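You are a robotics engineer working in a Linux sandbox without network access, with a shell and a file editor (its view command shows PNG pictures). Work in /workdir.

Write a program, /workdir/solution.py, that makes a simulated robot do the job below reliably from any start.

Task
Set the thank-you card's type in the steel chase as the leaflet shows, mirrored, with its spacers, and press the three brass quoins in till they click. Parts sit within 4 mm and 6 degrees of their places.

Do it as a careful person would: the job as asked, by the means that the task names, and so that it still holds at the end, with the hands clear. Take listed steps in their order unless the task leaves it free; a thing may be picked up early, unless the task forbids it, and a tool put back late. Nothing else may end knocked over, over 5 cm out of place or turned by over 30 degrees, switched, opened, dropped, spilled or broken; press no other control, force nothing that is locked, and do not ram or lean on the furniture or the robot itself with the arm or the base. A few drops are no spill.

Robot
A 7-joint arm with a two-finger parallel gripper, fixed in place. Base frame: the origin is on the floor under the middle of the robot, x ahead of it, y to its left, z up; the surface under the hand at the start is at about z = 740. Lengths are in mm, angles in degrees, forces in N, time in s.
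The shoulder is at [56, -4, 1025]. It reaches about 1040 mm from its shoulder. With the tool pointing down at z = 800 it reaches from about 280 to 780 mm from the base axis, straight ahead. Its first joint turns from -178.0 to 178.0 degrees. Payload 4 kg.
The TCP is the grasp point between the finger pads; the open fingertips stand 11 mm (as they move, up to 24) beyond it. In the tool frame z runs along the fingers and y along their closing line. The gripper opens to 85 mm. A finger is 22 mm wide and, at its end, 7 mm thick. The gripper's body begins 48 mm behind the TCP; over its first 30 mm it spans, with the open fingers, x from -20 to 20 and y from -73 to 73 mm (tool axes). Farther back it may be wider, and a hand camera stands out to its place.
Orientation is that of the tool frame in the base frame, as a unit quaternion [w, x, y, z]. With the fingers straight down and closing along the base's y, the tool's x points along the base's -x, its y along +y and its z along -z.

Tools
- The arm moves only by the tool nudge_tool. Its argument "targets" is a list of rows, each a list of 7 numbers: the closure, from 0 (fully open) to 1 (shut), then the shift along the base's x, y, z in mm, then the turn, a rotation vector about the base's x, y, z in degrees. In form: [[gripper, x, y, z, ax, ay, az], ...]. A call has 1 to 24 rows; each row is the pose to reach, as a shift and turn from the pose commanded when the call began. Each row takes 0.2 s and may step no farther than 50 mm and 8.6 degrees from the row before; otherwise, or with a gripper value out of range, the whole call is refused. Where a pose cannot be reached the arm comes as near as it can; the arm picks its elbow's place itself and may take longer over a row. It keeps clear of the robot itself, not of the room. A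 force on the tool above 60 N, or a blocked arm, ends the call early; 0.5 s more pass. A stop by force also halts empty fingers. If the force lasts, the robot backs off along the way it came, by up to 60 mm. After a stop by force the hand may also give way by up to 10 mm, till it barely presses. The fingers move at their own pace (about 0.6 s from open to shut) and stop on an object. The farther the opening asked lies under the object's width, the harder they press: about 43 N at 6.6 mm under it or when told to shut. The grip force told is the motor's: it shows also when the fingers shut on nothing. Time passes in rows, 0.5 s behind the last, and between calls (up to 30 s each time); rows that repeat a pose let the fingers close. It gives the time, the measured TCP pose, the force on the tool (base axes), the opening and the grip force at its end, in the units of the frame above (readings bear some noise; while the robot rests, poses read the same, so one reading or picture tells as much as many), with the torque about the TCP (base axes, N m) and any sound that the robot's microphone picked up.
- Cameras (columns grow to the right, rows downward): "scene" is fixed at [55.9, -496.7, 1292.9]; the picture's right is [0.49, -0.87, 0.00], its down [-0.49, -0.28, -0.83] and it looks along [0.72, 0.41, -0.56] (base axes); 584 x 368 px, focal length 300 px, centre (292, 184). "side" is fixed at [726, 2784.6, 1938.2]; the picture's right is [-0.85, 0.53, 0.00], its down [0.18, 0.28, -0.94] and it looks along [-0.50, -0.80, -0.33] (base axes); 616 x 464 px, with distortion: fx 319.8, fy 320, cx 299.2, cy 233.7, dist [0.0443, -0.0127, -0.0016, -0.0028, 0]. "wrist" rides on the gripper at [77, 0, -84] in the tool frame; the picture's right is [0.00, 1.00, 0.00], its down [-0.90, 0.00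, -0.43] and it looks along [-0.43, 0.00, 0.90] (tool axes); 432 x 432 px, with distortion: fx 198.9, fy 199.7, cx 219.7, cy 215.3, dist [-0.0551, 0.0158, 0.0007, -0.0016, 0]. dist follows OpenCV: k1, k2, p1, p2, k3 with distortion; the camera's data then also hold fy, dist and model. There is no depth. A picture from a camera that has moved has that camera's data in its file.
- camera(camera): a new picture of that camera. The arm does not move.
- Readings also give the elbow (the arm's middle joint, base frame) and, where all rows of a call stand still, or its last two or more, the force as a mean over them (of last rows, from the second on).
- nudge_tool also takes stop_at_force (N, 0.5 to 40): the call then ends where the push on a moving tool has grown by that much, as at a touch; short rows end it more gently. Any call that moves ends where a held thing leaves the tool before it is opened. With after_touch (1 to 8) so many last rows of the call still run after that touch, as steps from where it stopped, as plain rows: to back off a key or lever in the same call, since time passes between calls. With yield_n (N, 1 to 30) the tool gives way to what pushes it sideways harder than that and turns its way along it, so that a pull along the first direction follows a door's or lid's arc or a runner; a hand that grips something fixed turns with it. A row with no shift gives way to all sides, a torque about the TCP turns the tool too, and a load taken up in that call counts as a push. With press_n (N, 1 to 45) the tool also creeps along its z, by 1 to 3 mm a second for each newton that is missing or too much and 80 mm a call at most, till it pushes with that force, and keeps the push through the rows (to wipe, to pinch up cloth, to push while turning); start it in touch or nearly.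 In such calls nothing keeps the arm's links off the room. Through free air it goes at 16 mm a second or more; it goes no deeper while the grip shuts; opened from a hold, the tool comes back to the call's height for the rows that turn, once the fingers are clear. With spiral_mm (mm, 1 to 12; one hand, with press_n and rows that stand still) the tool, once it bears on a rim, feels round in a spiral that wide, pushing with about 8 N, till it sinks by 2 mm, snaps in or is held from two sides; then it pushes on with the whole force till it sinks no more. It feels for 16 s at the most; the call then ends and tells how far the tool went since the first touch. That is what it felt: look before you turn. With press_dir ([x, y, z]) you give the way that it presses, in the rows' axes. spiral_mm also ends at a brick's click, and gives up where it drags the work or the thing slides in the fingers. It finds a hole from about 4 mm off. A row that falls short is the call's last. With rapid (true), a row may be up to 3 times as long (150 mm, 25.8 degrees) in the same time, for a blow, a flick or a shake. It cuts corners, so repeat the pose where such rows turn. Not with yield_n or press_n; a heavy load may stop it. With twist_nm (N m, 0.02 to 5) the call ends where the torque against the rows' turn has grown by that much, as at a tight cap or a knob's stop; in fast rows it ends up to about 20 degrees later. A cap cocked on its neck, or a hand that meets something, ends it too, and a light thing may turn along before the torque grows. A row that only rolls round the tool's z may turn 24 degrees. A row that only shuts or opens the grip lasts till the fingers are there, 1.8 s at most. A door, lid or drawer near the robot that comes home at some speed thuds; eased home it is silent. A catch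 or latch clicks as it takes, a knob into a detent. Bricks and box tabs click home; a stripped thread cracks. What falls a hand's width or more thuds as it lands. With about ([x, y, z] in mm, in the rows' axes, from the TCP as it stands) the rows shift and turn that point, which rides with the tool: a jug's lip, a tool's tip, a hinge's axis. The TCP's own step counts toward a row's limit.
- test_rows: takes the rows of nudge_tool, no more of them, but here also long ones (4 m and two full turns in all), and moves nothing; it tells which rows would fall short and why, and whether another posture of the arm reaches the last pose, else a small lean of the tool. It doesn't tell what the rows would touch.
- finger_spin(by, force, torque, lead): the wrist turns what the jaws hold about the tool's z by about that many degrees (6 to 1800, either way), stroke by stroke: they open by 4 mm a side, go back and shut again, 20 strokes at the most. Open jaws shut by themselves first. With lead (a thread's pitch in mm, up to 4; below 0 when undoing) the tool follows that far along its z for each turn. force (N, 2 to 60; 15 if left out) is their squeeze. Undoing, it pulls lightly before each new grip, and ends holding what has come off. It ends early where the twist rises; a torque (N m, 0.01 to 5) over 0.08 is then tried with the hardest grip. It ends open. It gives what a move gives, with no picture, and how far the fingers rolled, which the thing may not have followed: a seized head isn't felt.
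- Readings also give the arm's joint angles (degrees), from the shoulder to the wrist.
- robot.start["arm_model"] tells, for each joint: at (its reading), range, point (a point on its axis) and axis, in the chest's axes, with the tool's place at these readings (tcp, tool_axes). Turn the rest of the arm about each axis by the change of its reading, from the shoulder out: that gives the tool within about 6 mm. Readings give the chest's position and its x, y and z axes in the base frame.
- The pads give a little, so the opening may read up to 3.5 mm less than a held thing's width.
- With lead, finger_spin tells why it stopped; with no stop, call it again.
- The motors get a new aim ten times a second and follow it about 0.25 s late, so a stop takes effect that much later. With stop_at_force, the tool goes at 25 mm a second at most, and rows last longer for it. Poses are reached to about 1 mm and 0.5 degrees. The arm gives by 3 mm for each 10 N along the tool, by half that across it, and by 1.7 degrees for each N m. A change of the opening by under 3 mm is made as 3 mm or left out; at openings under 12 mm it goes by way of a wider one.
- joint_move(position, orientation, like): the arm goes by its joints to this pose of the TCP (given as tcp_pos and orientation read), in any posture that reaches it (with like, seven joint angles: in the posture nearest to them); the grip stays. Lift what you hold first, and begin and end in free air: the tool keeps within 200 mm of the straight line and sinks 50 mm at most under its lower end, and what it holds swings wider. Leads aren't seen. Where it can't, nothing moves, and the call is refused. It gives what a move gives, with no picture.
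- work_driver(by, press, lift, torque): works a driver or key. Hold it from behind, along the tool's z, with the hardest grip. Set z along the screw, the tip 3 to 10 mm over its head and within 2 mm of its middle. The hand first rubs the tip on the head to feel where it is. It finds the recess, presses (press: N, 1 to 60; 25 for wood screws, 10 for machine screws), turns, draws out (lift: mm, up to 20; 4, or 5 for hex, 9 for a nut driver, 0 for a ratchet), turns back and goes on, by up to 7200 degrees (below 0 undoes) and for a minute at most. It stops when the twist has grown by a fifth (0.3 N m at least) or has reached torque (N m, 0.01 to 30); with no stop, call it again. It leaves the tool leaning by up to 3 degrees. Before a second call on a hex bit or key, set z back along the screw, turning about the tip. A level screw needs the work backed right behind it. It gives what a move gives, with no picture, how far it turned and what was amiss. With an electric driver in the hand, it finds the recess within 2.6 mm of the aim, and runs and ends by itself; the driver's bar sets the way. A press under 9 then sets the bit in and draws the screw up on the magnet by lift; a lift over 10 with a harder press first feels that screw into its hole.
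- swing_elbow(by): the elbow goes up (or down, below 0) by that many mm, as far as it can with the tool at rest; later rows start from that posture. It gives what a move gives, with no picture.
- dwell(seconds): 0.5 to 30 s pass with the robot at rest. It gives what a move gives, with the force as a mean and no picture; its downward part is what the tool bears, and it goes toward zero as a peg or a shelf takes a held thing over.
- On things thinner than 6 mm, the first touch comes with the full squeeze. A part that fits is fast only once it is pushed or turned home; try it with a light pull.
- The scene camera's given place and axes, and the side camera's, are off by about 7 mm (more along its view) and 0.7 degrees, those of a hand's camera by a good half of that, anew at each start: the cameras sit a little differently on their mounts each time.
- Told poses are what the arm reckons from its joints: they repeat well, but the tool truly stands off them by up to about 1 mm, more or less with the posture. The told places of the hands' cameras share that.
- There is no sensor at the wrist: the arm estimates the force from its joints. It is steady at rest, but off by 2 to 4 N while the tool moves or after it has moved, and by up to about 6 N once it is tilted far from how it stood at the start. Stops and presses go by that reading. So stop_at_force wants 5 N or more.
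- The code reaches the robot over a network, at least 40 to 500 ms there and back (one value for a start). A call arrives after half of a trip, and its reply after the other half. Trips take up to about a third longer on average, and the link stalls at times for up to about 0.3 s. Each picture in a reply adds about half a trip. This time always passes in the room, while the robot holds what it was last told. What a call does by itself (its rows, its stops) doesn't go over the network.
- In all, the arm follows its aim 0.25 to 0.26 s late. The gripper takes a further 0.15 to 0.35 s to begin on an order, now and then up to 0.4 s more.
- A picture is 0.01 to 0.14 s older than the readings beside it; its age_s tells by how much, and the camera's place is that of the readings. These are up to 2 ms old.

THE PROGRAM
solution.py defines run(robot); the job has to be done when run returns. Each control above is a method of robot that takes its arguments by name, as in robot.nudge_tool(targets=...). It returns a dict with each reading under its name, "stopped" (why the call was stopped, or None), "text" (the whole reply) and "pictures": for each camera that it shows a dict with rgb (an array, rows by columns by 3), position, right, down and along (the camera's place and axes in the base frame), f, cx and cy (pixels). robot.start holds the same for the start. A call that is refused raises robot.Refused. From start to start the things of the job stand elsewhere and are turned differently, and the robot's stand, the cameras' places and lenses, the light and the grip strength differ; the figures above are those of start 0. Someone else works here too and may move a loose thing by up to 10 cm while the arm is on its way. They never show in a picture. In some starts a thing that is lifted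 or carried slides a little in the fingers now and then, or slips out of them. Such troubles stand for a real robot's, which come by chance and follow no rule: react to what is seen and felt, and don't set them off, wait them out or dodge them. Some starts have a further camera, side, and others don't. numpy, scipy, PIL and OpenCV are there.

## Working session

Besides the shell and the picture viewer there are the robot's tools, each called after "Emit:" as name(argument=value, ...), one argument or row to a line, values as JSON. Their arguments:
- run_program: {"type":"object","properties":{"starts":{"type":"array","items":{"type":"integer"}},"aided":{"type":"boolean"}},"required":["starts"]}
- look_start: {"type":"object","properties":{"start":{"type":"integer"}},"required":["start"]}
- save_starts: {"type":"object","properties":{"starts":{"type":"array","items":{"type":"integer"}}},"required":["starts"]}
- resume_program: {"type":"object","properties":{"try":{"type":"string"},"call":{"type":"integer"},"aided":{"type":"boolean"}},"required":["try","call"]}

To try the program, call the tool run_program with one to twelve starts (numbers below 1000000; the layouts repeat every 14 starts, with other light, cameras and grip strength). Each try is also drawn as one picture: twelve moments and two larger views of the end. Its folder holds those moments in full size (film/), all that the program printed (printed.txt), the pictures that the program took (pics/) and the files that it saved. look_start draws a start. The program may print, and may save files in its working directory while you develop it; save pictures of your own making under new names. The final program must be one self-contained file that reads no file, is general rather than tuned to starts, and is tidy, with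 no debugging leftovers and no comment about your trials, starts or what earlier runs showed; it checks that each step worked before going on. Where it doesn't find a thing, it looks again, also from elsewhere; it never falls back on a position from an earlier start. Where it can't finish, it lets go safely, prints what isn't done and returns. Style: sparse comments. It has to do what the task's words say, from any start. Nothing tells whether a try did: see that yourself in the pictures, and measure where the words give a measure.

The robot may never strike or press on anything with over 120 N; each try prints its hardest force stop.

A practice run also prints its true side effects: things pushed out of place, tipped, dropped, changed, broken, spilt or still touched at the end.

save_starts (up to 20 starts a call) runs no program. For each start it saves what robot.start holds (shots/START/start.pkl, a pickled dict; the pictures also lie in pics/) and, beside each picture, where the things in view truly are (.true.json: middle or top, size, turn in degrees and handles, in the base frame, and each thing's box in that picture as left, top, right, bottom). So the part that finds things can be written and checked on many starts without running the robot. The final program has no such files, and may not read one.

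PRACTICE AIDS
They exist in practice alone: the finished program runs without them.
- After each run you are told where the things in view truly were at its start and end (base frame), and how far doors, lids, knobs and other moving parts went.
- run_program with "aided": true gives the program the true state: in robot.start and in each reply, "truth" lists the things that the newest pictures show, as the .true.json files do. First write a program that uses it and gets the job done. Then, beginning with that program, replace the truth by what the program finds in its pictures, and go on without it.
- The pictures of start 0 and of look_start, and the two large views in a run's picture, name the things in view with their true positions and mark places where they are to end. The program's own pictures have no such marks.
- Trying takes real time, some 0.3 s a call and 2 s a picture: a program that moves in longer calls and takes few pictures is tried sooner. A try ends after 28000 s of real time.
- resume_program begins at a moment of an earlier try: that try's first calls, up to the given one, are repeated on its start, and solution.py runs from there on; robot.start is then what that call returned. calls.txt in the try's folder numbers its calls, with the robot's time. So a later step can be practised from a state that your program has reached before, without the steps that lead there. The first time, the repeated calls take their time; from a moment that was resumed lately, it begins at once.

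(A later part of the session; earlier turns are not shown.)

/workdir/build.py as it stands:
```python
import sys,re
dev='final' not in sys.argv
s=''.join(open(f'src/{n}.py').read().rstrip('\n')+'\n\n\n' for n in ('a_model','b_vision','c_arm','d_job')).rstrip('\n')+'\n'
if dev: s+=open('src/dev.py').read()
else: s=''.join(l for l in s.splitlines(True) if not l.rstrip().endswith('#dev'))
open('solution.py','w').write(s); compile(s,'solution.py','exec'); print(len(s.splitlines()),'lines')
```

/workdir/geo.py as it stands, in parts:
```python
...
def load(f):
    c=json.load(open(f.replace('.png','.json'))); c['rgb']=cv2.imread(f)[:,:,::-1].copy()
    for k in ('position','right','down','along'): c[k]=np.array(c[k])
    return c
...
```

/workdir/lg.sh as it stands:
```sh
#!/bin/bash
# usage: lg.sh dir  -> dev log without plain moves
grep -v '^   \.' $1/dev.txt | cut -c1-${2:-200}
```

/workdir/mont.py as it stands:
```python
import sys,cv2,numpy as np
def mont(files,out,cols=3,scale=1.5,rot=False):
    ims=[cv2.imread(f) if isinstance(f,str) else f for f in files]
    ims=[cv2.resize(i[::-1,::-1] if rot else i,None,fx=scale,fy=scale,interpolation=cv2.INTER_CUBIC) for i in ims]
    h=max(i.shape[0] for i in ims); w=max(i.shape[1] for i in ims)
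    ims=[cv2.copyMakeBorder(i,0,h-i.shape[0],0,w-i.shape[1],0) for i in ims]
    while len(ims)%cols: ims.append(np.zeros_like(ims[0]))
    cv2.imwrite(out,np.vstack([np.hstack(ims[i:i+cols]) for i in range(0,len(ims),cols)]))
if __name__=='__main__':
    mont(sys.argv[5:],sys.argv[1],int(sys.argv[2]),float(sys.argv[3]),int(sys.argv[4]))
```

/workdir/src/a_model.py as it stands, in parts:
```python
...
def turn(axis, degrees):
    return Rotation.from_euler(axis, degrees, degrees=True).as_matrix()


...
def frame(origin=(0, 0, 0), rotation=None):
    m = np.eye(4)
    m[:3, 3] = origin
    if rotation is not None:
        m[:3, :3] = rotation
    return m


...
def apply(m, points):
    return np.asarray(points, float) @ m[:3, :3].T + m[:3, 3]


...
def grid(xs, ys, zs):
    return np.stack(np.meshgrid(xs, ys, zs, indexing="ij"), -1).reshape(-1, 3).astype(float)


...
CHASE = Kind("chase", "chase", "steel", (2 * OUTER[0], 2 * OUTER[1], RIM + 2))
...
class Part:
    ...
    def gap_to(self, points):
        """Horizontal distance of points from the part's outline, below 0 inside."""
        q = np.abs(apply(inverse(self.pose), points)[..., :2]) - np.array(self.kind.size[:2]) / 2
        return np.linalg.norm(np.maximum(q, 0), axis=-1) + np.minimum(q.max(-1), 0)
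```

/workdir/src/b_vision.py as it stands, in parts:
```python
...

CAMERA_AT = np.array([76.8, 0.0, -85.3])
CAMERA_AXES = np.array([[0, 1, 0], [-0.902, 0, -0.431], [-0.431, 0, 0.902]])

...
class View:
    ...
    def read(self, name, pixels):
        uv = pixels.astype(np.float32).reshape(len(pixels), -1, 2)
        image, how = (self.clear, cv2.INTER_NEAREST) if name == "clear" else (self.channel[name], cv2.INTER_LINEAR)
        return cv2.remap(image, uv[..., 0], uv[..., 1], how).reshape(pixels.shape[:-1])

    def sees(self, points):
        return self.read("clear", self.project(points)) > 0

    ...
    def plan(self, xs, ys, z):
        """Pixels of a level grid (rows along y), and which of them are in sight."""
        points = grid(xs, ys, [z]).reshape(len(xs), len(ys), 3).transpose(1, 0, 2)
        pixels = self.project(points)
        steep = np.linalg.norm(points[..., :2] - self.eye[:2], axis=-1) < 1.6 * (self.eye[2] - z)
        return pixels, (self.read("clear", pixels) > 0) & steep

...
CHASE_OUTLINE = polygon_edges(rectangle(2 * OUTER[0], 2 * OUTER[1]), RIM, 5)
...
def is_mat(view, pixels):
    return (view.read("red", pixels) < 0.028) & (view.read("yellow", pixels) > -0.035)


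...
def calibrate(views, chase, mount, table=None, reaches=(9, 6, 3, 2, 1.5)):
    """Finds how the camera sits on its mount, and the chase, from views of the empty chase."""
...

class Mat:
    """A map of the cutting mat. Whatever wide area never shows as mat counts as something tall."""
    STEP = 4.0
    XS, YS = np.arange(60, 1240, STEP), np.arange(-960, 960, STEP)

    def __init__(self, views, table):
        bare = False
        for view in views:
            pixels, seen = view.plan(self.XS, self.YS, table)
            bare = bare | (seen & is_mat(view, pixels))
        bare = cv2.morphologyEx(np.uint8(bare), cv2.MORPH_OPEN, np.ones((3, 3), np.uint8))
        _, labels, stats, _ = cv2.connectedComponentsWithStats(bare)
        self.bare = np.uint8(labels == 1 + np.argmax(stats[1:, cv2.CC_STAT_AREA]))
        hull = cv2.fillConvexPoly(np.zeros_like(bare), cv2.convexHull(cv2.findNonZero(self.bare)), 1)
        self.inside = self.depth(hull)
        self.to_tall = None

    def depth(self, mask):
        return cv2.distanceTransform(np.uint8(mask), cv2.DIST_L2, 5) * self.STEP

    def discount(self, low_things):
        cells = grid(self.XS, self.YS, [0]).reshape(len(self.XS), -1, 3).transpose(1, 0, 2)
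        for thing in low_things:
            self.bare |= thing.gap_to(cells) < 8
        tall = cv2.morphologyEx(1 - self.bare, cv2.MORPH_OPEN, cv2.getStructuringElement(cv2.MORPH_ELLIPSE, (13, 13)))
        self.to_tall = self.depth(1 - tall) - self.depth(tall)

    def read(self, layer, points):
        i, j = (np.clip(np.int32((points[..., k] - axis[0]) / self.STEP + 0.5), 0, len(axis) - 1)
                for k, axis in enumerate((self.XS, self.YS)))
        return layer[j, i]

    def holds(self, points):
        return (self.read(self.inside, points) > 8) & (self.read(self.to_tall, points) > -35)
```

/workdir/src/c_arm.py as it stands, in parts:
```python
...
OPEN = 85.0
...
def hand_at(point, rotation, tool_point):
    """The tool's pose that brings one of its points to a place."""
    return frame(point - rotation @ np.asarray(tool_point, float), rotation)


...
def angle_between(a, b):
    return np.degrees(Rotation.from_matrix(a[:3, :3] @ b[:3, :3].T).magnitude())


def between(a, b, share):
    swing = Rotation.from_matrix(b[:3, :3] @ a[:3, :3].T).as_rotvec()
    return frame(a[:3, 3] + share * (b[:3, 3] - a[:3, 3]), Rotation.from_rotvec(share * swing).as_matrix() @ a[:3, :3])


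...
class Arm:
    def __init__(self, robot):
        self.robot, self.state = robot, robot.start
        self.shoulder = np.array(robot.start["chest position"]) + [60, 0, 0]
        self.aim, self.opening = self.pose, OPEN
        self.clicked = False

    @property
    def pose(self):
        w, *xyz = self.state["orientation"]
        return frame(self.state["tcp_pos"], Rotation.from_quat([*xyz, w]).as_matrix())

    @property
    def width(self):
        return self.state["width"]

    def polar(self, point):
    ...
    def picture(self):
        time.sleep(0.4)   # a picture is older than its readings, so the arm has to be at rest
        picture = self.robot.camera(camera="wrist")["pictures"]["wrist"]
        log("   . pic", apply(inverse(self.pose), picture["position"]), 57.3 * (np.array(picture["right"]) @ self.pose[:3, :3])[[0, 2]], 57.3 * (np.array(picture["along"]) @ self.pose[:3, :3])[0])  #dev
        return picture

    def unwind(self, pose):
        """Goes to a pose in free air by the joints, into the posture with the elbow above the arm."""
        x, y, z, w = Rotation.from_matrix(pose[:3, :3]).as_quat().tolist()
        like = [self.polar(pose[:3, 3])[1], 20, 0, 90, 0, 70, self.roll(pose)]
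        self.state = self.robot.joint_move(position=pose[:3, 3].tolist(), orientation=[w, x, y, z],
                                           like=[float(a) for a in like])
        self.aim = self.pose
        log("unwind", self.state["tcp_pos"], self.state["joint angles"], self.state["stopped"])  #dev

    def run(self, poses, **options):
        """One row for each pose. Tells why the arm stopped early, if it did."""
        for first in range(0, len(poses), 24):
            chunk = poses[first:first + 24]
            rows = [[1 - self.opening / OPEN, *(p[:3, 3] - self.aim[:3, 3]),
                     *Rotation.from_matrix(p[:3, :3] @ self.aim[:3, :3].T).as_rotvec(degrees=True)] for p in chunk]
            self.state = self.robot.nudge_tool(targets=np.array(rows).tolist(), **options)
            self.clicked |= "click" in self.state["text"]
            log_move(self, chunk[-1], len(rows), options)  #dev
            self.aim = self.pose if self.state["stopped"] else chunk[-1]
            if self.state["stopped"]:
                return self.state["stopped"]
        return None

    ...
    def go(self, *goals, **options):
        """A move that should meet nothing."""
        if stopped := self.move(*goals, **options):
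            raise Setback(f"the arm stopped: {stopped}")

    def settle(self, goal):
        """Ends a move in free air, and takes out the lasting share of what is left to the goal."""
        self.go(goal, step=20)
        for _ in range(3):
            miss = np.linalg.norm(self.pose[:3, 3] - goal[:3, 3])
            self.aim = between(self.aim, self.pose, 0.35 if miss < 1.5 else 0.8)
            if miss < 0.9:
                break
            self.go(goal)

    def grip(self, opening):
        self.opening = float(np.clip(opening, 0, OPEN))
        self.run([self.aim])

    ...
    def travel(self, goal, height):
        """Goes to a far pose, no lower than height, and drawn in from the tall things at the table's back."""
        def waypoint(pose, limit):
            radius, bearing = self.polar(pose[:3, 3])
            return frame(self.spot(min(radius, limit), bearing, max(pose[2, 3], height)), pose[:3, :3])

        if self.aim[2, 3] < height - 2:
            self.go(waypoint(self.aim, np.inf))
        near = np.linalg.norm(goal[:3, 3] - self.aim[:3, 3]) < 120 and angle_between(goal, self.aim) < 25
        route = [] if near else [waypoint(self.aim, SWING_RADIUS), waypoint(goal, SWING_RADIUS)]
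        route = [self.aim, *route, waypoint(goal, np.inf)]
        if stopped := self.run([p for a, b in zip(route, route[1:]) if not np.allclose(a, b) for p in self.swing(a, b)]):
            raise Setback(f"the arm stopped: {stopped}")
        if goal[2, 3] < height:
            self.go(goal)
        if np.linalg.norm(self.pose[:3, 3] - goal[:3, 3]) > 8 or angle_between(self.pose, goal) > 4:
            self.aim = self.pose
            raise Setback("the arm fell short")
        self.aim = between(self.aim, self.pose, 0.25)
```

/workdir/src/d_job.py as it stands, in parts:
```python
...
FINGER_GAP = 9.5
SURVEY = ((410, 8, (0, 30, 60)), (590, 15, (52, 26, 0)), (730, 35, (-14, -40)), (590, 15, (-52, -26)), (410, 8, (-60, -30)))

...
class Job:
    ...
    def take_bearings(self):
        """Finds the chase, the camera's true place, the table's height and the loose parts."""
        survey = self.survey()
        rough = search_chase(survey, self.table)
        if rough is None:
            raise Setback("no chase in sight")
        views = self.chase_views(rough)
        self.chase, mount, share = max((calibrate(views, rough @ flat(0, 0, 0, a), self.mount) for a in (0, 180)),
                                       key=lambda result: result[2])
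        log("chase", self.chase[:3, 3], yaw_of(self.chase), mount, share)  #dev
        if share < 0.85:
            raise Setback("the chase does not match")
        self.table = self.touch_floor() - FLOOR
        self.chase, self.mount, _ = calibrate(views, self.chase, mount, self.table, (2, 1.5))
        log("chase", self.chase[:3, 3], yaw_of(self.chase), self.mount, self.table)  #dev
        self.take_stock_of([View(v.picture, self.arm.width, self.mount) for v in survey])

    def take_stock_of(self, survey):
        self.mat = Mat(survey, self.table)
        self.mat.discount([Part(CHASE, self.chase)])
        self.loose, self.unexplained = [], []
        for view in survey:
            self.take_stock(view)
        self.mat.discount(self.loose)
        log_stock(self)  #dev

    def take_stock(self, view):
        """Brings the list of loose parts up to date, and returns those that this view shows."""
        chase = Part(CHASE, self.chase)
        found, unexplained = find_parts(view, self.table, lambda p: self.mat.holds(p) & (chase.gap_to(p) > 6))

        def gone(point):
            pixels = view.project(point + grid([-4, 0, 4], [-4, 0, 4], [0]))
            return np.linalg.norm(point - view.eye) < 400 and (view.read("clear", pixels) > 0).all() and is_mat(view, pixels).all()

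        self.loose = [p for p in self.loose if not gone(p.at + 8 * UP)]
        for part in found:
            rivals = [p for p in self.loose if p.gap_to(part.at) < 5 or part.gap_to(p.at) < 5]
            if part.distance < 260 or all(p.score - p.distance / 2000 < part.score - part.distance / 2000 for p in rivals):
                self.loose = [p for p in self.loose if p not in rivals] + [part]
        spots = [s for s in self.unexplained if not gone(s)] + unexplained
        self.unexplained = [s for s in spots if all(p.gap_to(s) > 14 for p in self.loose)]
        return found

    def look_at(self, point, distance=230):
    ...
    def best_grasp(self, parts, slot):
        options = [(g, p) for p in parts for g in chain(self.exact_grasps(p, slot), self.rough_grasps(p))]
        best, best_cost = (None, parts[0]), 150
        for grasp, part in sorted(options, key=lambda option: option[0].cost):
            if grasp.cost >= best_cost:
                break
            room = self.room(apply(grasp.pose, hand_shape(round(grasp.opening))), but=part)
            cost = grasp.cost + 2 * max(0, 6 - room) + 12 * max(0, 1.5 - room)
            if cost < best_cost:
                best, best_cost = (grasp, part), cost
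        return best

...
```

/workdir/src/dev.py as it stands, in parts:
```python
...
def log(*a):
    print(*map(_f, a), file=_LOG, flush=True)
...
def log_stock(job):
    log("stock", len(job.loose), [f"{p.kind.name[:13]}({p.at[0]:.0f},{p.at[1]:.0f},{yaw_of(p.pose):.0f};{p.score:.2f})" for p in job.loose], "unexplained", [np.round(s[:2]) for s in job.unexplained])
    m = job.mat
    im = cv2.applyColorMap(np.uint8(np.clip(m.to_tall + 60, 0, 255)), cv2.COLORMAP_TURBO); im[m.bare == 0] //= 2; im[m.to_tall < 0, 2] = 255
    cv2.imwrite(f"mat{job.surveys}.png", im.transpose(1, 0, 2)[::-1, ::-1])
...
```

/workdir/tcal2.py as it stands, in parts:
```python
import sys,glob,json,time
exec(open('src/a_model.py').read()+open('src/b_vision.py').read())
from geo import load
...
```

View /workdir/v/a.png

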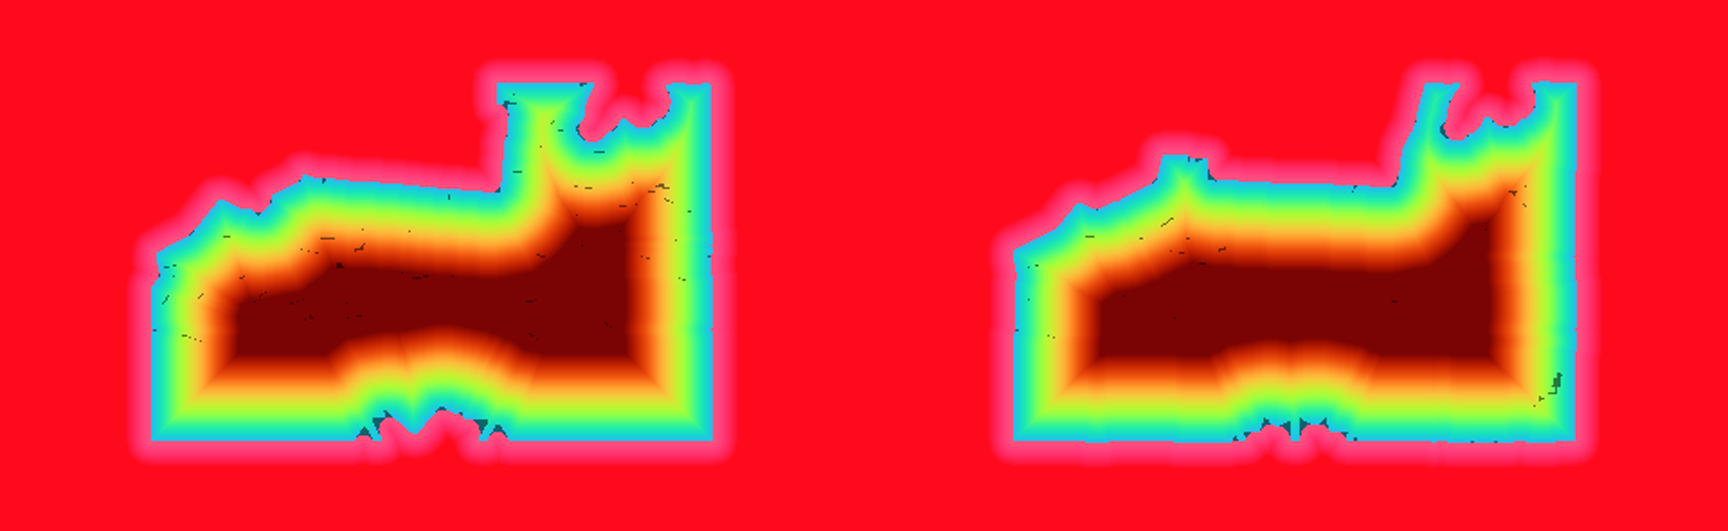

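```bash
cd /workdir && P=runs/015_start14/pics; python3 mont.py v/a.png 3 1.3 0 $P/011_wrist.png $P/013_wrist.png $P/016_wrist.png; python3 - <<'EOF'
import cv2,numpy as np
a=cv2.imread('/workdir/v/a.png'); b=cv2.imread('/workdir/runs/015_start14/pics/000_scene.png')[40:260,60:480]
b=cv2.resize(b,(a.shape[1],int(b.shape[0]*a.shape[1]/b.shape[1])),interpolation=cv2.INTER_CUBIC)
cv2.imwrite('/workdir/v/a.png',np.vstack([a,b[:600]]))
EOF
```

```text
(no output)
```

View /workdir/v/a.png

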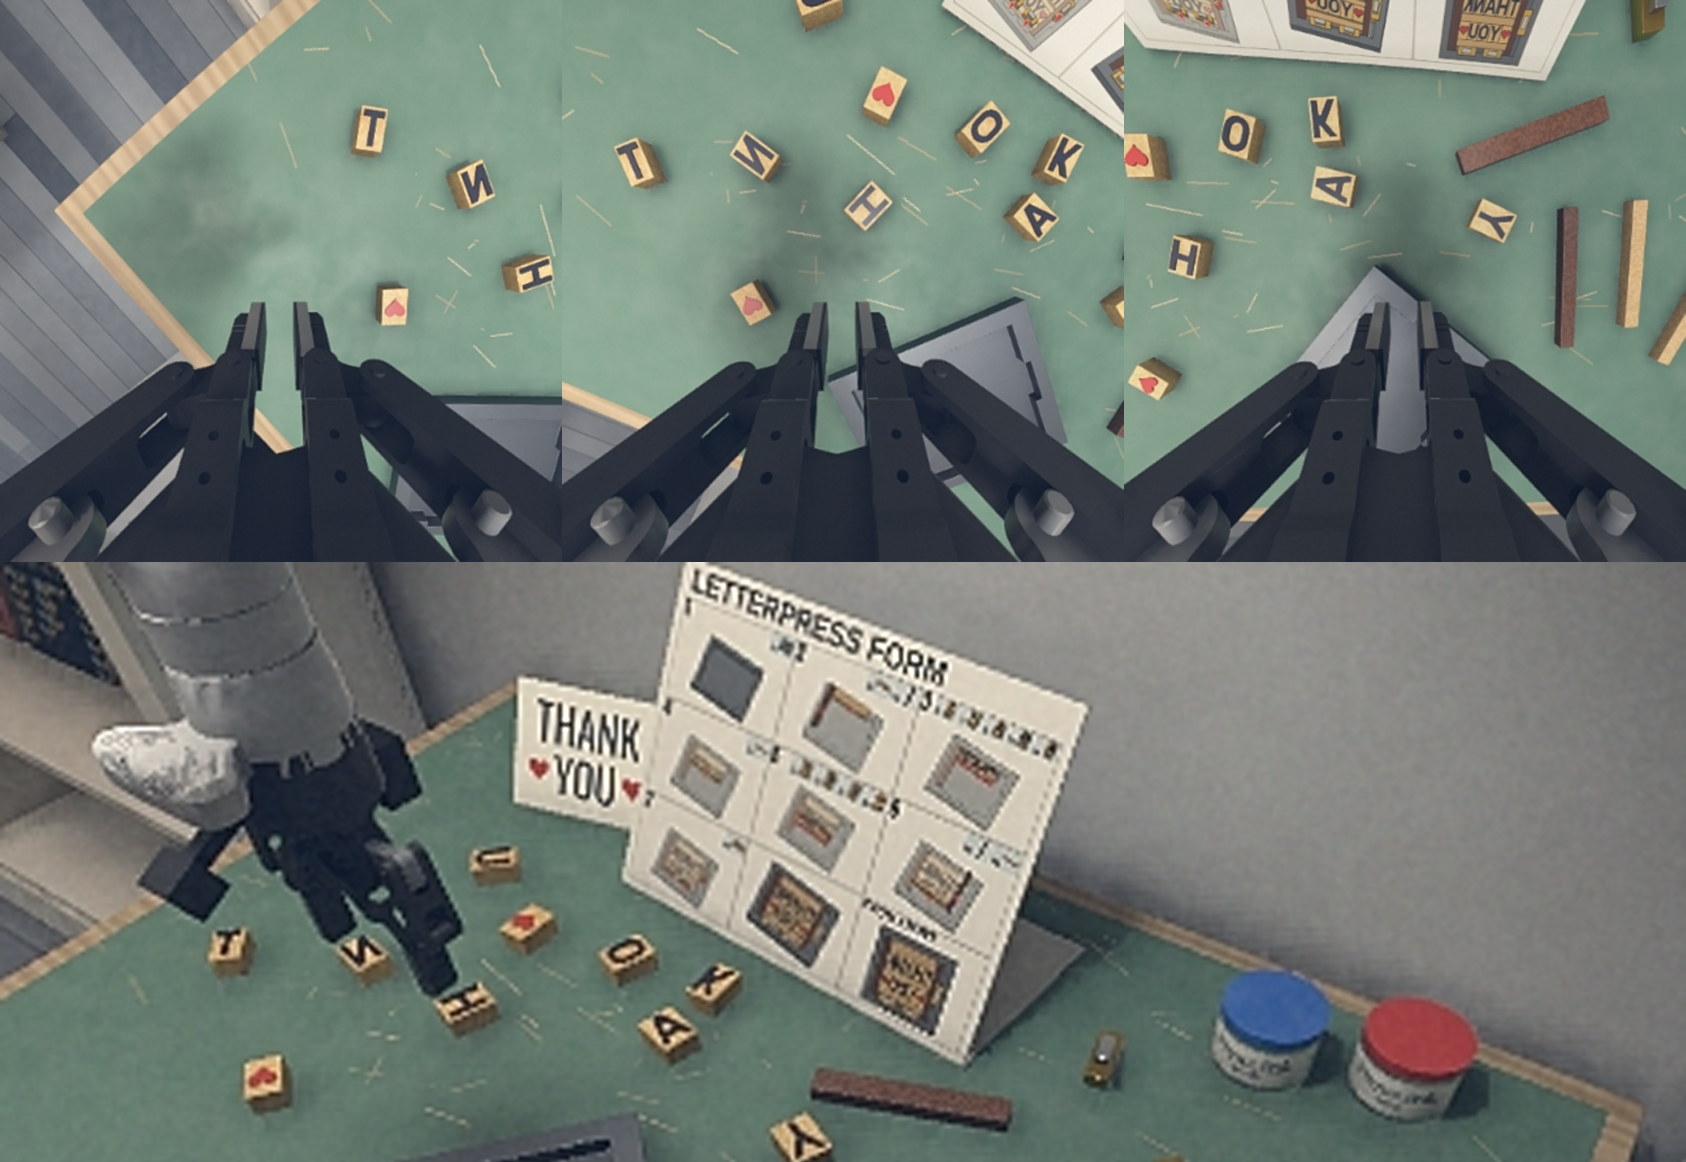

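```bash
cd /workdir && python3 - <<'EOF'
import json,glob,numpy as np,pickle
from scipy.spatial.transform import Rotation as R
for s in (0,1,2,3,4,5):
    st=pickle.load(open(f'shots/{s}/start.pkl','rb')); p=st['pictures']['wrist']
    w,*xyz=st['orientation']; M=R.from_quat([*xyz,w]).as_matrix()
    print(st['orientation'],np.round((p['position']-np.array(st['tcp_pos']))@M,2),np.round(np.array([p['right'],p['down'],p['along']])@M,4).tolist())
EOF
grep -h -B1 "pic" runs/015_start14/dev.txt | grep -A1 -E "^   \. [0-9.]+ 1  " | grep pic | head
```

```text
[0.0, 0.001, 1.0, 0.0] [ 76.7   -0.65 -85.3 ] [[0.001, 1.0, -0.0008], [-0.9024, 0.0006, -0.4311], [-0.4311, 0.0013, 0.9024]]
[0.0, 0.0, 1.0, 0.0] [ 76.9  -0.4 -85.2] [[-0.0016, 1.0, -0.0002], [-0.9027, -0.0015, -0.4303], [-0.4303, -0.0005, 0.9027]]
[0.0, 0.001, 1.0, 0.0] [ 76.8    0.25 -85.5 ] [[0.0018, 1.0, -0.0005], [-0.9032, 0.0014, -0.4292], [-0.4292, 0.0013, 0.9032]]
[0.0, 0.0, 1.0, 0.0] [ 76.8  -0.2 -85.5] [[-0.002, 1.0, -0.0009], [-0.9024, -0.0021, -0.4308], [-0.4308, -0.0001, 0.9024]]
[0.001, 0.0, 1.0, 0.0] [ 76.93   0.   -85.35] [[-0.0012, 1.0, -0.0018], [-0.9028, -0.0019, -0.4301], [-0.4301, 0.0012, 0.9028]]
[0.001, 0.0, 1.0, 0.0] [ 76.93  -0.2  -85.45] [[-0.0004, 1.0, 0.0], [-0.9031, -0.0004, -0.4297], [-0.4297, -0.0002, 0.9031]]
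   . pic [77.2 0.23 -85.56] [-0.09 0.07] -24.59
   . pic [76.01 -0.22 -85.56] [0.11 -0.03] -24.61
   . pic [76.81 0.85 -85.79] [0.03 0.08] -24.63
   . pic [76.84 0.37 -85.6] [0.01 0.11] -24.59
   . pic [76.54 -0.21 -85.89] [0.03 -0.02] -24.66
   . pic [76.87 1.24 -85.86] [-0.51 0.04] -24.67
   . pic [76.63 0.39 -85.72] [-0.05 -0.02] -24.63
   . pic [76.86 0.73 -85.52] [0.02 0.04] -24.67
   . pic [76.76 0.31 -85.63] [-0.02 0.03] -24.63
   . pic [77.07 0.29 -85.64] [-0.02 0.04] -24.6
```

```bash
cd /workdir && python3 - <<'EOF'
def sub(path, old, new):
    s=open(path).read(); assert s.count(old)==1, (path, old, s.count(old)); open(path,'w').write(s.replace(old,new))
def cut(path, a, b, new):
    s=open(path).read(); i=s.index(a); j=s.index(b,i) if b else len(s); open(path,'w').write(s[:i]+new+s[j:])
V,A,J='src/b_vision.py','src/c_arm.py','src/d_job.py'
sub(V,'''CAMERA_AT = np.array([76.8, 0.0, -85.3])
CAMERA_AXES = np.array([[0, 1, 0], [-0.902, 0, -0.431], [-0.431, 0, 0.902]])''','''CAMERA_AT = np.array([76.85, 0.0, -85.4])
CAMERA_AXES = (turn("y", -25.48) @ turn("z", 90)).T   # rows: the picture's right, down and ahead in the tool frame''')
cut(V,'\n\nclass Mat:','    def read(self, layer','''class Mat:
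    """A map of the cutting mat. Whatever wide area at the back never shows as mat counts as something tall."""
    STEP = 4.0
    XS, YS = np.arange(60, 1240, STEP), np.arange(-960, 960, STEP)
    CELLS = grid(XS, YS, [0]).reshape(len(XS), -1, 3).transpose(1, 0, 2)

    def __init__(self, views, table):
        self.table = table
        self.free = np.zeros(self.CELLS.shape[:2], bool)
        for view in views:
            self.add(view)
        _, labels, stats, _ = cv2.connectedComponentsWithStats(np.uint8(self.free))
        self.free = labels == 1 + np.argmax(stats[1:, cv2.CC_STAT_AREA])
        hull = cv2.convexHull(cv2.findNonZero(np.uint8(self.free)))
        self.inside = self.depth(cv2.fillConvexPoly(np.zeros(labels.shape, np.uint8), hull, 1))
        x, y, _, rows = cv2.boundingRect(hull)
        self.back = np.zeros_like(self.free)
        self.back[y:y + rows, x + int(250 / self.STEP):] = True
        self.to_tall = None

    def add(self, view):
        pixels, seen = view.plan(self.XS, self.YS, self.table)
        self.free |= cv2.morphologyEx(np.uint8(seen & is_mat(view, pixels)), cv2.MORPH_OPEN, np.ones((3, 3), np.uint8)) > 0

    def depth(self, mask):
        return cv2.distanceTransform(np.uint8(mask), cv2.DIST_L2, 5) * self.STEP

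    def discount(self, low_things):
        for thing in low_things:
            near = np.abs(self.CELLS - thing.at)[..., :2].max(-1) < max(thing.kind.size)
            self.free[near] |= thing.gap_to(self.CELLS[near]) < 8
        tall = cv2.morphologyEx(np.uint8(~self.free & self.back), cv2.MORPH_OPEN,
                                cv2.getStructuringElement(cv2.MORPH_ELLIPSE, (13, 13)))
        self.to_tall = self.depth(1 - tall) - self.depth(tall)

''')
sub('src/dev.py','im[m.bare == 0]','im[m.free == 0]')
cut(A,'    def __init__(self, robot):','    @property\n    def width','''    def __init__(self, robot):
        self.robot = robot
        self.shoulder = np.array(robot.start["chest position"]) + [60, 0, 0]
        self.note(robot.start)
        self.aim, self.opening = self.pose, OPEN
        self.clicked = False

    def note(self, state):
        w, *xyz = state["orientation"]
        self.state, self.pose = state, frame(state["tcp_pos"], Rotation.from_quat([*xyz, w]).as_matrix())

''')
cut(A,'        log("   . pic"','    def unwind','''        axes = Rotation.from_matrix([picture["right"], picture["down"], picture["along"]]).as_matrix()
        self.pose = hand_at(np.array(picture["position"]), axes.T @ CAMERA_AXES, CAMERA_AT)
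        log("   . pic", self.pose[:3, 3] - self.aim[:3, 3], Rotation.from_matrix(self.pose[:3, :3] @ self.aim[:3, :3].T).as_rotvec(degrees=True))  #dev
        return picture

''')
sub(A,'''        self.state = self.robot.joint_move(position=pose[:3, 3].tolist(), orientation=[w, x, y, z],
                                           like=[float(a) for a in like])''','''        self.note(self.robot.joint_move(position=pose[:3, 3].tolist(), orientation=[w, x, y, z],
                                        like=[float(a) for a in like]))''')
sub(A,'self.state = self.robot.nudge_tool(targets=np.array(rows).tolist(), **options)','self.note(self.robot.nudge_tool(targets=np.array(rows).tolist(), **options))')
cut(A,'    def settle(','    def grip(','''    def settle(self, goal):
        self.go(goal, step=20)

''')
sub(A,'        self.aim = between(self.aim, self.pose, 0.25)\n','')
sub(J,'''SURVEY = ((410, 8, (0, 30, 60)), (590, 15, (52, 26, 0)), (730, 35, (-14, -40)), (590, 15, (-52, -26)), (410, 8, (-60, -30)))''',
'''SURVEY = ((410, 12, (0, 30, 60)), (590, 22, (52,)), (640, 35, (30,)), (590, 22, (4,)), (730, 35, (-14, -40)),
          (590, 22, (-52, -26)), (410, 12, (-60, -30)))''')
sub(J,'''        chase = Part(CHASE, self.chase)
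        found,''','''        chase = Part(CHASE, self.chase)
        self.mat.add(view)
        found,''')
sub(J,'''        self.unexplained = [s for s in spots if all(p.gap_to(s) > 14 for p in self.loose)]
''','''        self.unexplained = [s for s in spots if all(p.gap_to(s) > 14 for p in self.loose)]
        self.mat.discount(found)
''')
sub(J,'        self.mat.discount(self.loose)\n','')
sub(J,'''        best, best_cost = (None, parts[0]), 150
''','''        for grasp, _ in options:
            grasp.cost += np.linalg.norm(grasp.pose[:3, 3] - self.arm.aim[:3, 3]) / 100 + angle_between(grasp.pose, self.arm.aim) / 60
        best, best_cost = (None, parts[0]), 150
''')
sub(J,'''        self.chase, self.mount, _ = calibrate(views, self.chase, mount, self.table, (2, 1.5))
''','''        views += [v for v in survey if v.sees(apply(self.chase, CHASE_OUTLINE[:, :3])).mean() > 0.3]
        self.chase, self.mount, _ = calibrate(views, self.chase, mount, self.table, (3, 2, 1.5))
''')
EOF
python3 build.py; python3 -c "
exec(open('src/a_model.py').read()+open('src/b_vision.py').read());print(CAMERA_AXES)"
```

```text
1393 lines
[[ 2.00447549e-16  1.00000000e+00  9.55227028e-17]
 [-9.02735506e-01  2.22044605e-16 -4.30196009e-01]
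 [-4.30196009e-01  0.00000000e+00  9.02735506e-01]]
```

Emit:
run_program(
  starts=[14,5,3],
)

```text
start 14: the program ran to its end; ended at 596 s after 383 calls; force stops 0; side effects: none; picture: runs/016_start14/film.png
truly, at the start (base frame, mm): steel chase middle [446.0, 35.0, 749.0], turned -41.0 degrees; wide dark spacer middle [750.0, -139.0, 747.0], turned 110.0 degrees; narrow dark spacer middle [592.0, -192.0, 747.0], turned 4.0 degrees; wide pale spacer middle [547.0, -511.0, 747.0], turned -32.0 degrees; letter t type middle [560.0, 488.0, 752.0], turned -46.0 degrees; letter h type middle [625.0, 246.0, 752.0], turned -108.0 degrees; letter a type middle [696.0, 74.0, 752.0], turned -14.0 degrees; letter n type middle [620.0, 375.0, 752.0], turned -11.0 degrees; letter k type middle [762.0, 79.0, 752.0], turned 93.0 degrees; narrow pale spacer middle [608.0, -272.0, 747.0], turned 4.0 degrees; heart ornament middle [472.0, 318.0, 752.0], turned 144.0 degrees; letter y type middle [659.0, -96.0, 752.0], turned 155.0 degrees; letter o type middle [750.0, 171.0, 752.0], turned -109.0 degrees; letter u type middle [785.0, 379.0, 752.0], turned -134.0 degrees; heart ornament middle [732.0, 279.0, 752.0], turned 90.0 degrees; narrow pale spacer middle [553.0, -357.0, 747.0], turned -22.0 degrees
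truly, at the end (base frame, mm): steel chase middle [446.0, 35.0, 749.0], turned -40.0 degrees; wide dark spacer middle [377.0, 96.0, 751.0], turned -130.0 degrees; narrow dark spacer middle [508.0, -15.0, 751.0], turned 50.0 degrees; wide pale spacer middle [487.0, 90.0, 751.0], turned -40.0 degrees; letter t type middle [509.0, 21.0, 756.0], turned -41.0 degrees; letter h type middle [486.0, 40.0, 756.0], turned 139.0 degrees; letter a type middle [462.0, 61.0, 756.0], turned -41.0 degrees; letter n type middle [438.0, 81.0, 756.0], turned -41.0 degrees; letter k type middle [416.0, 100.0, 756.0], turned -41.0 degrees; narrow pale spacer middle [443.0, 38.0, 751.0], turned -41.0 degrees; heart ornament middle [378.0, 55.0, 756.0], turned -41.0 degrees; letter y type middle [446.0, -3.0, 756.0], turned -40.0 degrees; letter o type middle [422.0, 17.0, 756.0], turned 139.0 degrees; letter u type middle [400.0, 37.0, 756.0], turned -41.0 degrees; heart ornament middle [469.0, -24.0, 756.0], turned -41.0 degrees; narrow pale spacer middle [404.0, -7.0, 751.0], turned -41.0 degrees

start 5: the program ran to its end; ended at 790 s after 492 calls; force stops 0; side effects: none; picture: runs/016_start5/film.png
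truly, at the start (base frame, mm): steel chase middle [636.0, 14.0, 749.0], turned -84.0 degrees; wide dark spacer middle [618.0, -292.0, 747.0], turned 1.0 degrees; narrow dark spacer middle [695.0, -237.0, 747.0], turned -171.0 degrees; wide pale spacer middle [570.0, -485.0, 747.0], turned -165.0 degrees; letter t type middle [721.0, 204.0, 752.0], turned 44.0 degrees; letter h type middle [621.0, 419.0, 752.0], turned 137.0 degrees; letter a type middle [582.0, 303.0, 752.0], turned 23.0 degrees; letter n type middle [448.0, 28.0, 752.0], turned -33.0 degrees; letter k type middle [725.0, 270.0, 752.0], turned -142.0 degrees; narrow pale spacer middle [385.0, -28.0, 747.0], turned -82.0 degrees; heart ornament middle [372.0, 205.0, 752.0], turned 13.0 degrees; letter y type middle [684.0, 349.0, 752.0], turned -8.0 degrees; letter o type middle [627.0, 208.0, 752.0], turned -176.0 degrees; letter u type middle [440.0, 93.0, 752.0], turned 87.0 degrees; heart ornament middle [357.0, 369.0, 752.0], turned -101.0 degrees; narrow pale spacer middle [493.0, -362.0, 747.0], turned -24.0 degrees
truly, at the end (base frame, mm): steel chase middle [636.0, 14.0, 749.0], turned -84.0 degrees; wide dark spacer middle [628.0, 106.0, 751.0], turned 6.0 degrees; narrow dark spacer middle [700.0, -269.0, 748.0], turned -172.0 degrees; wide pale spacer middle [703.0, 24.0, 751.0], turned 96.0 degrees; letter t type middle [671.0, -40.0, 756.0], turned -84.0 degrees; letter h type middle [668.0, -11.0, 756.0], turned 96.0 degrees; letter a type middle [665.0, 21.0, 756.0], turned -84.0 degrees; letter n type middle [662.0, 53.0, 756.0], turned -84.0 degrees; letter k type middle [659.0, 82.0, 756.0], turned -84.0 degrees; narrow pale spacer middle [636.0, 18.0, 751.0], turned -84.0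 degrees; heart ornament middle [600.0, 76.0, 756.0], turned -84.0 degrees; letter y type middle [609.0, -14.0, 756.0], turned -84.0 degrees; letter o type middle [606.0, 17.0, 756.0], turned 96.0 degrees; letter u type middle [603.0, 47.0, 756.0], turned -84.0 degrees; heart ornament middle [612.0, -45.0, 756.0], turned -84.0 degrees; narrow pale spacer middle [577.0, 12.0, 751.0], turned -84.0 degrees
setback wide pale spacer the arm stopped: stopped in row 6: the force on the tool changed by as much as was asked; the commanded pose now lies on the row's line, as far along as the tool got
setback heart no hold on the heart
setback heart no hold on the heart
setback narrow dark spacer the arm stopped: stopped in row 3: the held thing left the tool; the commanded pose is now the measured one
setback narrow dark spacer no hold on the narrow dark spacer
setback narrow dark spacer no hold on the narrow dark spacer
Not done: no hold on the narrow dark spacer

start 3: the program ran to its end; ended at 613 s after 390 calls; force stops 0; side effects: wj spacer right is still touched; picture: runs/016_start3/film.png
truly, at the start (base frame, mm): steel chase middle [452.0, -22.0, 749.0], turned -178.0 degrees; wide dark spacer middle [579.0, -302.0, 747.0], turned -11.0 degrees; narrow dark spacer middle [712.0, -150.0, 747.0], turned 3.0 degrees; wide pale spacer middle [771.0, -400.0, 747.0], turned 33.0 degrees; letter t type middle [754.0, 112.0, 752.0], turned 108.0 degrees; letter h type middle [599.0, 272.0, 752.0], turned -109.0 degrees; letter a type middle [801.0, -3.0, 752.0], turned 140.0 degrees; letter n type middle [788.0, 180.0, 752.0], turned -151.0 degrees; letter k type middle [510.0, 161.0, 752.0], turned -83.0 degrees; narrow pale spacer middle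 [607.0, -216.0, 747.0], turned 9.0 degrees; heart ornament middle [582.0, 156.0, 752.0], turned -58.0 degrees; letter y type middle [585.0, 437.0, 752.0], turned 122.0 degrees; letter o type middle [443.0, 374.0, 752.0], turned 93.0 degrees; letter u type middle [440.0, 472.0, 752.0], turned 68.0 degrees; heart ornament middle [414.0, 273.0, 752.0], turned -152.0 degrees; narrow pale spacer middle [590.0, -400.0, 747.0], turned 8.0 degrees
truly, at the end (base frame, mm): steel chase middle [452.0, -22.0, 749.0], turned -178.0 degrees; wide dark spacer middle [544.0, -20.0, 751.0], turned -88.0 degrees; narrow dark spacer middle [711.0, -150.0, 806.0], turned 3.0 degrees; wide pale spacer middle [458.0, -89.0, 751.0], turned 2.0 degrees; letter t type middle [396.0, -54.0, 756.0], turned -178.0 degrees; letter h type middle [425.0, -53.0, 756.0], turned -178.0 degrees; letter a type middle [457.0, -51.0, 756.0], turned -178.0 degrees; letter n type middle [489.0, -50.0, 756.0], turned -178.0 degrees; letter k type middle [518.0, -49.0, 756.0], turned -178.0 degrees; narrow pale spacer middle [455.0, -22.0, 751.0], turned 2.0 degrees; heart ornament middle [394.0, 5.0, 756.0], turned -178.0 degrees; letter y type middle [425.0, 7.0, 756.0], turned -178.0 degrees; letter o type middle [457.0, 8.0, 756.0], turned 2.0 degrees; letter u type middle [487.0, 9.0, 756.0], turned -178.0 degrees; heart ornament middle [516.0, 10.0, 756.0], turned -178.0 degrees; narrow pale spacer middle [453.0, 37.0, 751.0], turned 2.0 degrees
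setback heart the arm stopped: stopped in row 6: the held thing left the tool; the commanded pose is now the measured one
setback narrow dark spacer no free spot on the mat
Not done: no free spot on the mat
```

```bash
cd /workdir; for s in 14 5 3; do echo "## $s"; grep -E "^chase|^stock" runs/016_start$s/dev.txt | cut -c1-100; grep -E "^inspect" runs/016_start$s/dev.txt | sed 's/inspect //; s/ spacer//' | tr '\n' ';'; echo; grep -E "^pushed" runs/016_start$s/dev.txt| tr '\n' ';'; echo; python3 - <<EOF
import re,numpy as np
L=open('runs/016_start$s/dev.txt').read().split('\n')
P=np.array([[float(x) for x in re.findall(r'-?[\d.]+',l[8:])] for l in L if l.startswith('   . pic')])
np.set_printoptions(precision=2,suppress=True)
print(len(P),'mean',P.mean(0),'std',P.std(0)); print(P[::9,:3].T)
EOF
done; grep checkpoint runs/016_start14/dev.txt | tail -3; tail -3 runs/016_start14/calls.txt
```

```text
## 14
chase [445.91 35.05 740.35] -40.43 [2.85 4.07 -2.13 -0.15 -0.4 -0.48] 0.99
chase [445.92 35.05 740.44] -40.49 [2.73 4.05 -2.21 -0.13 -0.4 -0.54] 740.44
stock 18 ['heart(471,317,144;0.98)', 'N(620,374,169;0.98)', 'T(560,488,-46;0.97)', 'heart(732,279,90
wide dark [0.11 0.09] -0.1 1;wide pale [-0.02 -0.4] 0.41 1;K [0.27 -1.02] 0.51 0.96;N [0.55 -0.53] -0.01 0.95;A [0.18 -0.75] -0.25 0.97;H [0.42 -0.05] -0.7 0.96;T [0.06 -1.13] -1.57 0.98;narrow pale [-0.13 0.85] 0.08 0.74;heart [0.57 0.29] -1.26 0.98;U [0.35 0.2] 0.13 0.99;O [0.11 0.55] 0.29 0.96;Y [-0.28 0.5] -0.08 0.99;heart [0.43 0.59] -0.27 0.92;narrow pale [0.18 0.75] 0.42 0.75;narrow dark [0.48 0.95] -0.08 0.75;
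pushed -1.83 [-3.6 -4 1.7];pushed -1.75 [-3.3 -4.6 1.8];pushed -2.46 [-5.6 -7.4 0.3];pushed -2.22 [-5.2 -5.6 1.9];pushed -1.77 [0.5 -5.3 1.4];
82 mean [-0.05 -0.46  0.27  0.04  0.01 -0.02] std [0.39 0.56 0.41 0.17 0.2  0.19]
[[-0.79 -0.03  0.25 -0.2  -0.52  0.06  0.49 -0.38 -0.11 -0.  ]
 [-0.66 -0.03 -0.53 -0.93 -1.16 -0.84 -0.28  0.33  0.75  0.45]
 [ 0.47  0.31  0.21  0.   -0.16  0.33 -0.1   0.34  0.31  0.54]]
## 5
chase [635.53 14.9 740.68] -84.48 [-0.93 -6.54 -7.5 0.4 0.25 0.24] 0.99
chase [635.55 14.94 740.34] -84.41 [-1.15 -6.86 -7.26 0.47 0.19 0.28] 740.34
stock 18 ['narrow pale s(385,-27,98;1.00)', 'U(440,94,86;0.95)', 'N(448,29,147;0.96)', 'O(626,209,4;
wide dark [-0.05 -1.18] 0.01 1;wide pale [-0.31 -0.13] 0.03 1;K [0.62 -0.82] -0.13 0.95;N [0.51 -0.05] 0.36 0.96;A [0.45 -0.73] -1 0.97;H [-0.67 0.05] -0.14 0.96;T [-1.35 0.06] 0.21 0.95;narrow pale [-0.24 0.74] 0 0.74;heart [0.5 0.53] 0.31 0.8;U [0.18 -0.62] 0.68 0.94;O [-0.52 -0.23] 0.15 0.96;Y [-0.95 -0.38] 0.15 0.95;heart [-0.48 -0.21] 1.02 0.82;narrow pale [0.11 1.26] -0.01 0.74;
pushed -1.77 [-4 -1.2 1.6];pushed -2.14 [-4.3 -2 1.9];pushed -2.07 [-4.3 -0.7 1];pushed -2.11 [-3.6 -0.7 0.8];
140 mean [-0.57  0.69 -0.14  0.04 -0.01 -0.13] std [0.35 0.5  0.43 0.15 0.14 0.14]
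[[-0.25  0.3  -0.02 -0.53 -1.13 -0.78 -0.52 -0.79 -0.91 -0.99 -0.78 -0.32
  -1.11 -0.44 -0.54 -0.78]
 [ 0.34  0.06  0.35  0.43  1.13  0.75  0.62  0.58  0.63  0.38  1.09  1.46
   1.22  0.53 -0.11  0.53]
 [-0.4  -0.85  0.57 -0.06  0.05  0.07 -0.04 -0.76 -0.22  0.12 -0.51 -0.19
  -0.17 -0.5  -0.14  0.75]]
## 3
chase [452.26 -22.3 740.69] -178.06 [2.52 1.32 2.73 -0.09 -0.06 -0.41] 1
chase [452.24 -22.26 740.54] -178.09 [2.02 1.04 2.76 -0.02 -0.16 -0.48] 740.54
stock 18 ['heart(583,156,-59;0.98)', 'K(511,161,-83;0.97)', 'O(444,374,93;0.98)', 'heart(414,273,-15
wide dark [0.1 0.12] -0.05 1;wide pale [-0.06 -1.04] -0.09 1;K [0.24 -0.65] -0.58 0.95;N [0.47 -0.97] 1.05 0.94;A [0.55 -0.32] 0.09 0.94;H [-0.18 -0.25] -0.57 0.93;T [-0.75 -0.27] -0.33 0.94;narrow pale [0.53 0.59] -0.07 0.74;heart [0.05 0.49] 0.79 0.91;U [-0.01 0.46] -0.85 0.96;O [-0.32 0.19] 0.28 0.96;Y [0.13 0.24] -0.54 0.96;heart [-0.42 0.56] -0.35 0.93;narrow pale [0.35 1.17] 0.07 0.74;
pushed -1.27 [0.4 2.1 -0.1];pushed -1.39 [-0.6 2.8 -0.4];pushed -1.67 [0.5 2.7 -0.1];pushed -1.67 [-0.8 2.9 0.3];
85 mean [ 0.17  0.03  0.21  0.07  0.1  -0.08] std [0.3  0.5  0.33 0.15 0.15 0.16]
[[-0.06 -0.05  0.47  0.31 -0.24 -0.29 -0.03  0.14  0.51 -0.17]
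 [-0.76 -0.42 -0.25  0.26 -0.37  0.45  0.41 -0.26  0.09 -0.22]
 [ 0.07 -0.11  0.56 -0.28  0.31 -0.06  0.64  1.08  0.48  0.57]]
   . checkpoint ck13 521
   . checkpoint ck14 562.7
   . checkpoint ck15 595.3
381 594.3 s nudge_tool
382 595.3 s nudge_tool
383 595.8 s camera
```

```bash
cd /workdir && grep -B12 -A3 "SETBACK the arm stopped: stopped in row 6" runs/016_start5/dev.txt | cut -c1-190;  ./lg.sh runs/016_start5 160 | grep -B8 -A4 -m1 "no hold on the heart"; ./lg.sh runs/016_start5 160 | tail -22 | head -14; ./lg.sh runs/016_start3 160 | tail -8
```

```text
   . 120 2  [607.6 104.8 864.3] err [-0.2 0.8 0.5] 0.16 F [0.6 0.2 0.3] w 29.3 0 j [-3 46 -26 77 21 62 -20] 
   . pic [-0.33 0.3 0.84] [0.07 0.07 -0.1]
follow [-0.08 0.15 0] 0.03 0.99
inspect wide dark spacer [-0.05 -1.18] 0.01 1
   . checkpoint ck1 120
===== wide pale spacer
grasp wide pale spacer [570.39 -484.8] 15.15 score 1 exact True cost 10.48 tilt 0 roll 58.68 skew 0 open 48 room 48.7
   . 124.8 18  [570.4 -484.8 842.7] err [-0.2 -0.3 0] 0.35 F [-0.7 -1.3 1.2] w 48 0 j [-49 71 -29 25 27 87 52] 
   . pic [-0.18 0.92 0.02] [0.01 0.23 0.09]
grasp wide pale spacer [570.41 -484.5] 15.1 score 1 exact True cost 5.09 tilt 0 roll 58.62 skew 0 open 48 room 48.59
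   . 127.8 3  [570.4 -484.5 790.2] err [0.5 0.6 1] 0.32 F [-2 -1 -1.1] w 48 0 j [-49 73 -28 30 27 80 51] 
   . 129.7 6 {'stop_at_force': 7} [570.4 -484.5 767.7] err [0.5 -0.5 8.4] 0.29 F [-0.8 -1.4 2.8] w 48 0.1 j [-50 74 -27 31 27 79 51] stopped in row 6: the force on the tool changed by as muc
SETBACK the arm stopped: stopped in row 6: the force on the tool changed by as much as was asked; the commanded pose now lies on the row's line, as far along as the tool got
   . 131.2 5  [570.9 -485 816.1] err [0 0.8 -0.3] 0.11 F [-1.3 -0.7 1.8] w 48 0.1 j [-49 72 -27 28 26 83 52] 
   . 134.2 12  [530.1 -446.3 887.5] err [-0.3 1.1 -0.1] 0.25 F [0.1 -0.4 1.8] w 13.9 0.2 j [-52 44 -15 74 15 49 -10] 
   . pic [-0.44 0.76 -0.2] [-0.01 -0.04 -0.19]
inspect Y [-0.95 -0.38] 0.15 0.95
===== heart
grasp heart [356.69 369.82] -101.28 score 0.97 exact True cost 12.24 tilt 0 roll 27.47 skew 0 open 56 room 100
grasp heart [356.57 369.84] -101.17 score 0.93 exact True cost 6.81 tilt 0 roll 27.56 skew 0 open 56 room 100
grasp heart [356.43 369.76] -101.19 score 0.93 exact True cost 6.81 tilt 0 roll 27.53 skew 0 open 56 room 100
grasp heart [356.53 369.82] -101.24 score 0.93 exact True cost 6.81 tilt 0 roll 27.49 skew 0 open 56 room 100
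grasp heart [356.57 369.74] -101.25 score 0.93 exact True cost 6.81 tilt 0 roll 27.49 skew 0 open 56 room 100
grasp heart [356.37 369.7] -101.13 score 0.93 exact True cost 6.81 tilt 0 roll 27.6 skew 0 open 56 room 100
SETBACK no hold on the heart
grasp heart [356.26 370.07] -101.21 score 0.93 exact True cost 6.81 tilt 0 roll 27.48 skew 0 open 56 room 100
grasp heart [356.43 369.88] -101.17 score 0.93 exact True cost 6.81 tilt 0 roll 27.55 skew 0 open 56 room 100
grasp heart [356.52 369.81] -101.23 score 0.93 exact True cost 6.81 tilt 0 roll 27.5 skew 0 open 56 room 100
grasp heart [356.19 369.86] -101.2 score 0.93 exact True cost 6.81 tilt 0 roll 27.5 skew 0 open 56 room 100
inspect narrow pale spacer [0.11 1.26] -0.01 0.74
===== narrow dark spacer
grasp narrow dark spacer [695.01 -236.25] 9.18 score 1 exact True cost 6.14 tilt 0 roll 29.6 skew 0 open 31 room 33.58
grasp narrow dark spacer [695.77 -236.44] 9.18 score 1 exact True cost 2.23 tilt 0 roll 29.59 skew 0 open 31 room 29.58
gripped [-0.1 1.48 0] -0.19 0.76
in hand [0.46 0.04 28.5] [0.06 0.02 0.06]
SETBACK the arm stopped: stopped in row 3: the held thing left the tool; the commanded pose is now the measured one
grasp narrow dark spacer [700.93 -268.5] 7.79 score 0.84 exact True cost 3.31 tilt 0 roll 30.53 skew 0 open 31 room 34.38
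grasp narrow dark spacer [700.73 -268.67] 8.23 score 0.93 exact True cost 3.43 tilt 0 roll 30.99 skew 0 open 31 room 31.96
grasp narrow dark spacer [700.72 -269] 8.24 score 0.94 exact True cost 3.44 tilt 0 roll 31.02 skew 0 open 31 room 31.96
grasp narrow dark spacer [701.18 -268.34] 8.33 score 0.92 exact True cost 3.44 tilt 0 roll 31.05 skew 0 open 31 room 31.96
grasp narrow dark spacer [701.01 -268.52] 8.23 score 0.96 exact True cost 3.43 tilt 0 roll 30.96 skew 0 open 31 room 31.96
grasp narrow dark spacer [700.93 -268.77] 8.23 score 0.9 exact True cost 3.43 tilt 0 roll 30.99 skew 0 open 31 room 31.96
SETBACK no hold on the narrow dark spacer
inspect narrow pale spacer [0.35 1.17] 0.07 0.74
===== narrow dark spacer
grasp narrow dark spacer [712.29 -150.93] 2.58 score 0.99 exact False cost 24.55 tilt 0 roll 15.62 skew 0 open 31 room 60
grasp narrow dark spacer [712.69 -150.72] 2.54 score 1 exact False cost 21.79 tilt 0 roll 15.56 skew 0 open 31 room 60
gripped [-0.18 -0.19 0] 0.02 0.76
in hand [-0.22 0.07 26.79] [0 -0.05 0.01]
SETBACK no free spot on the mat
setback no free spot on the mat
```

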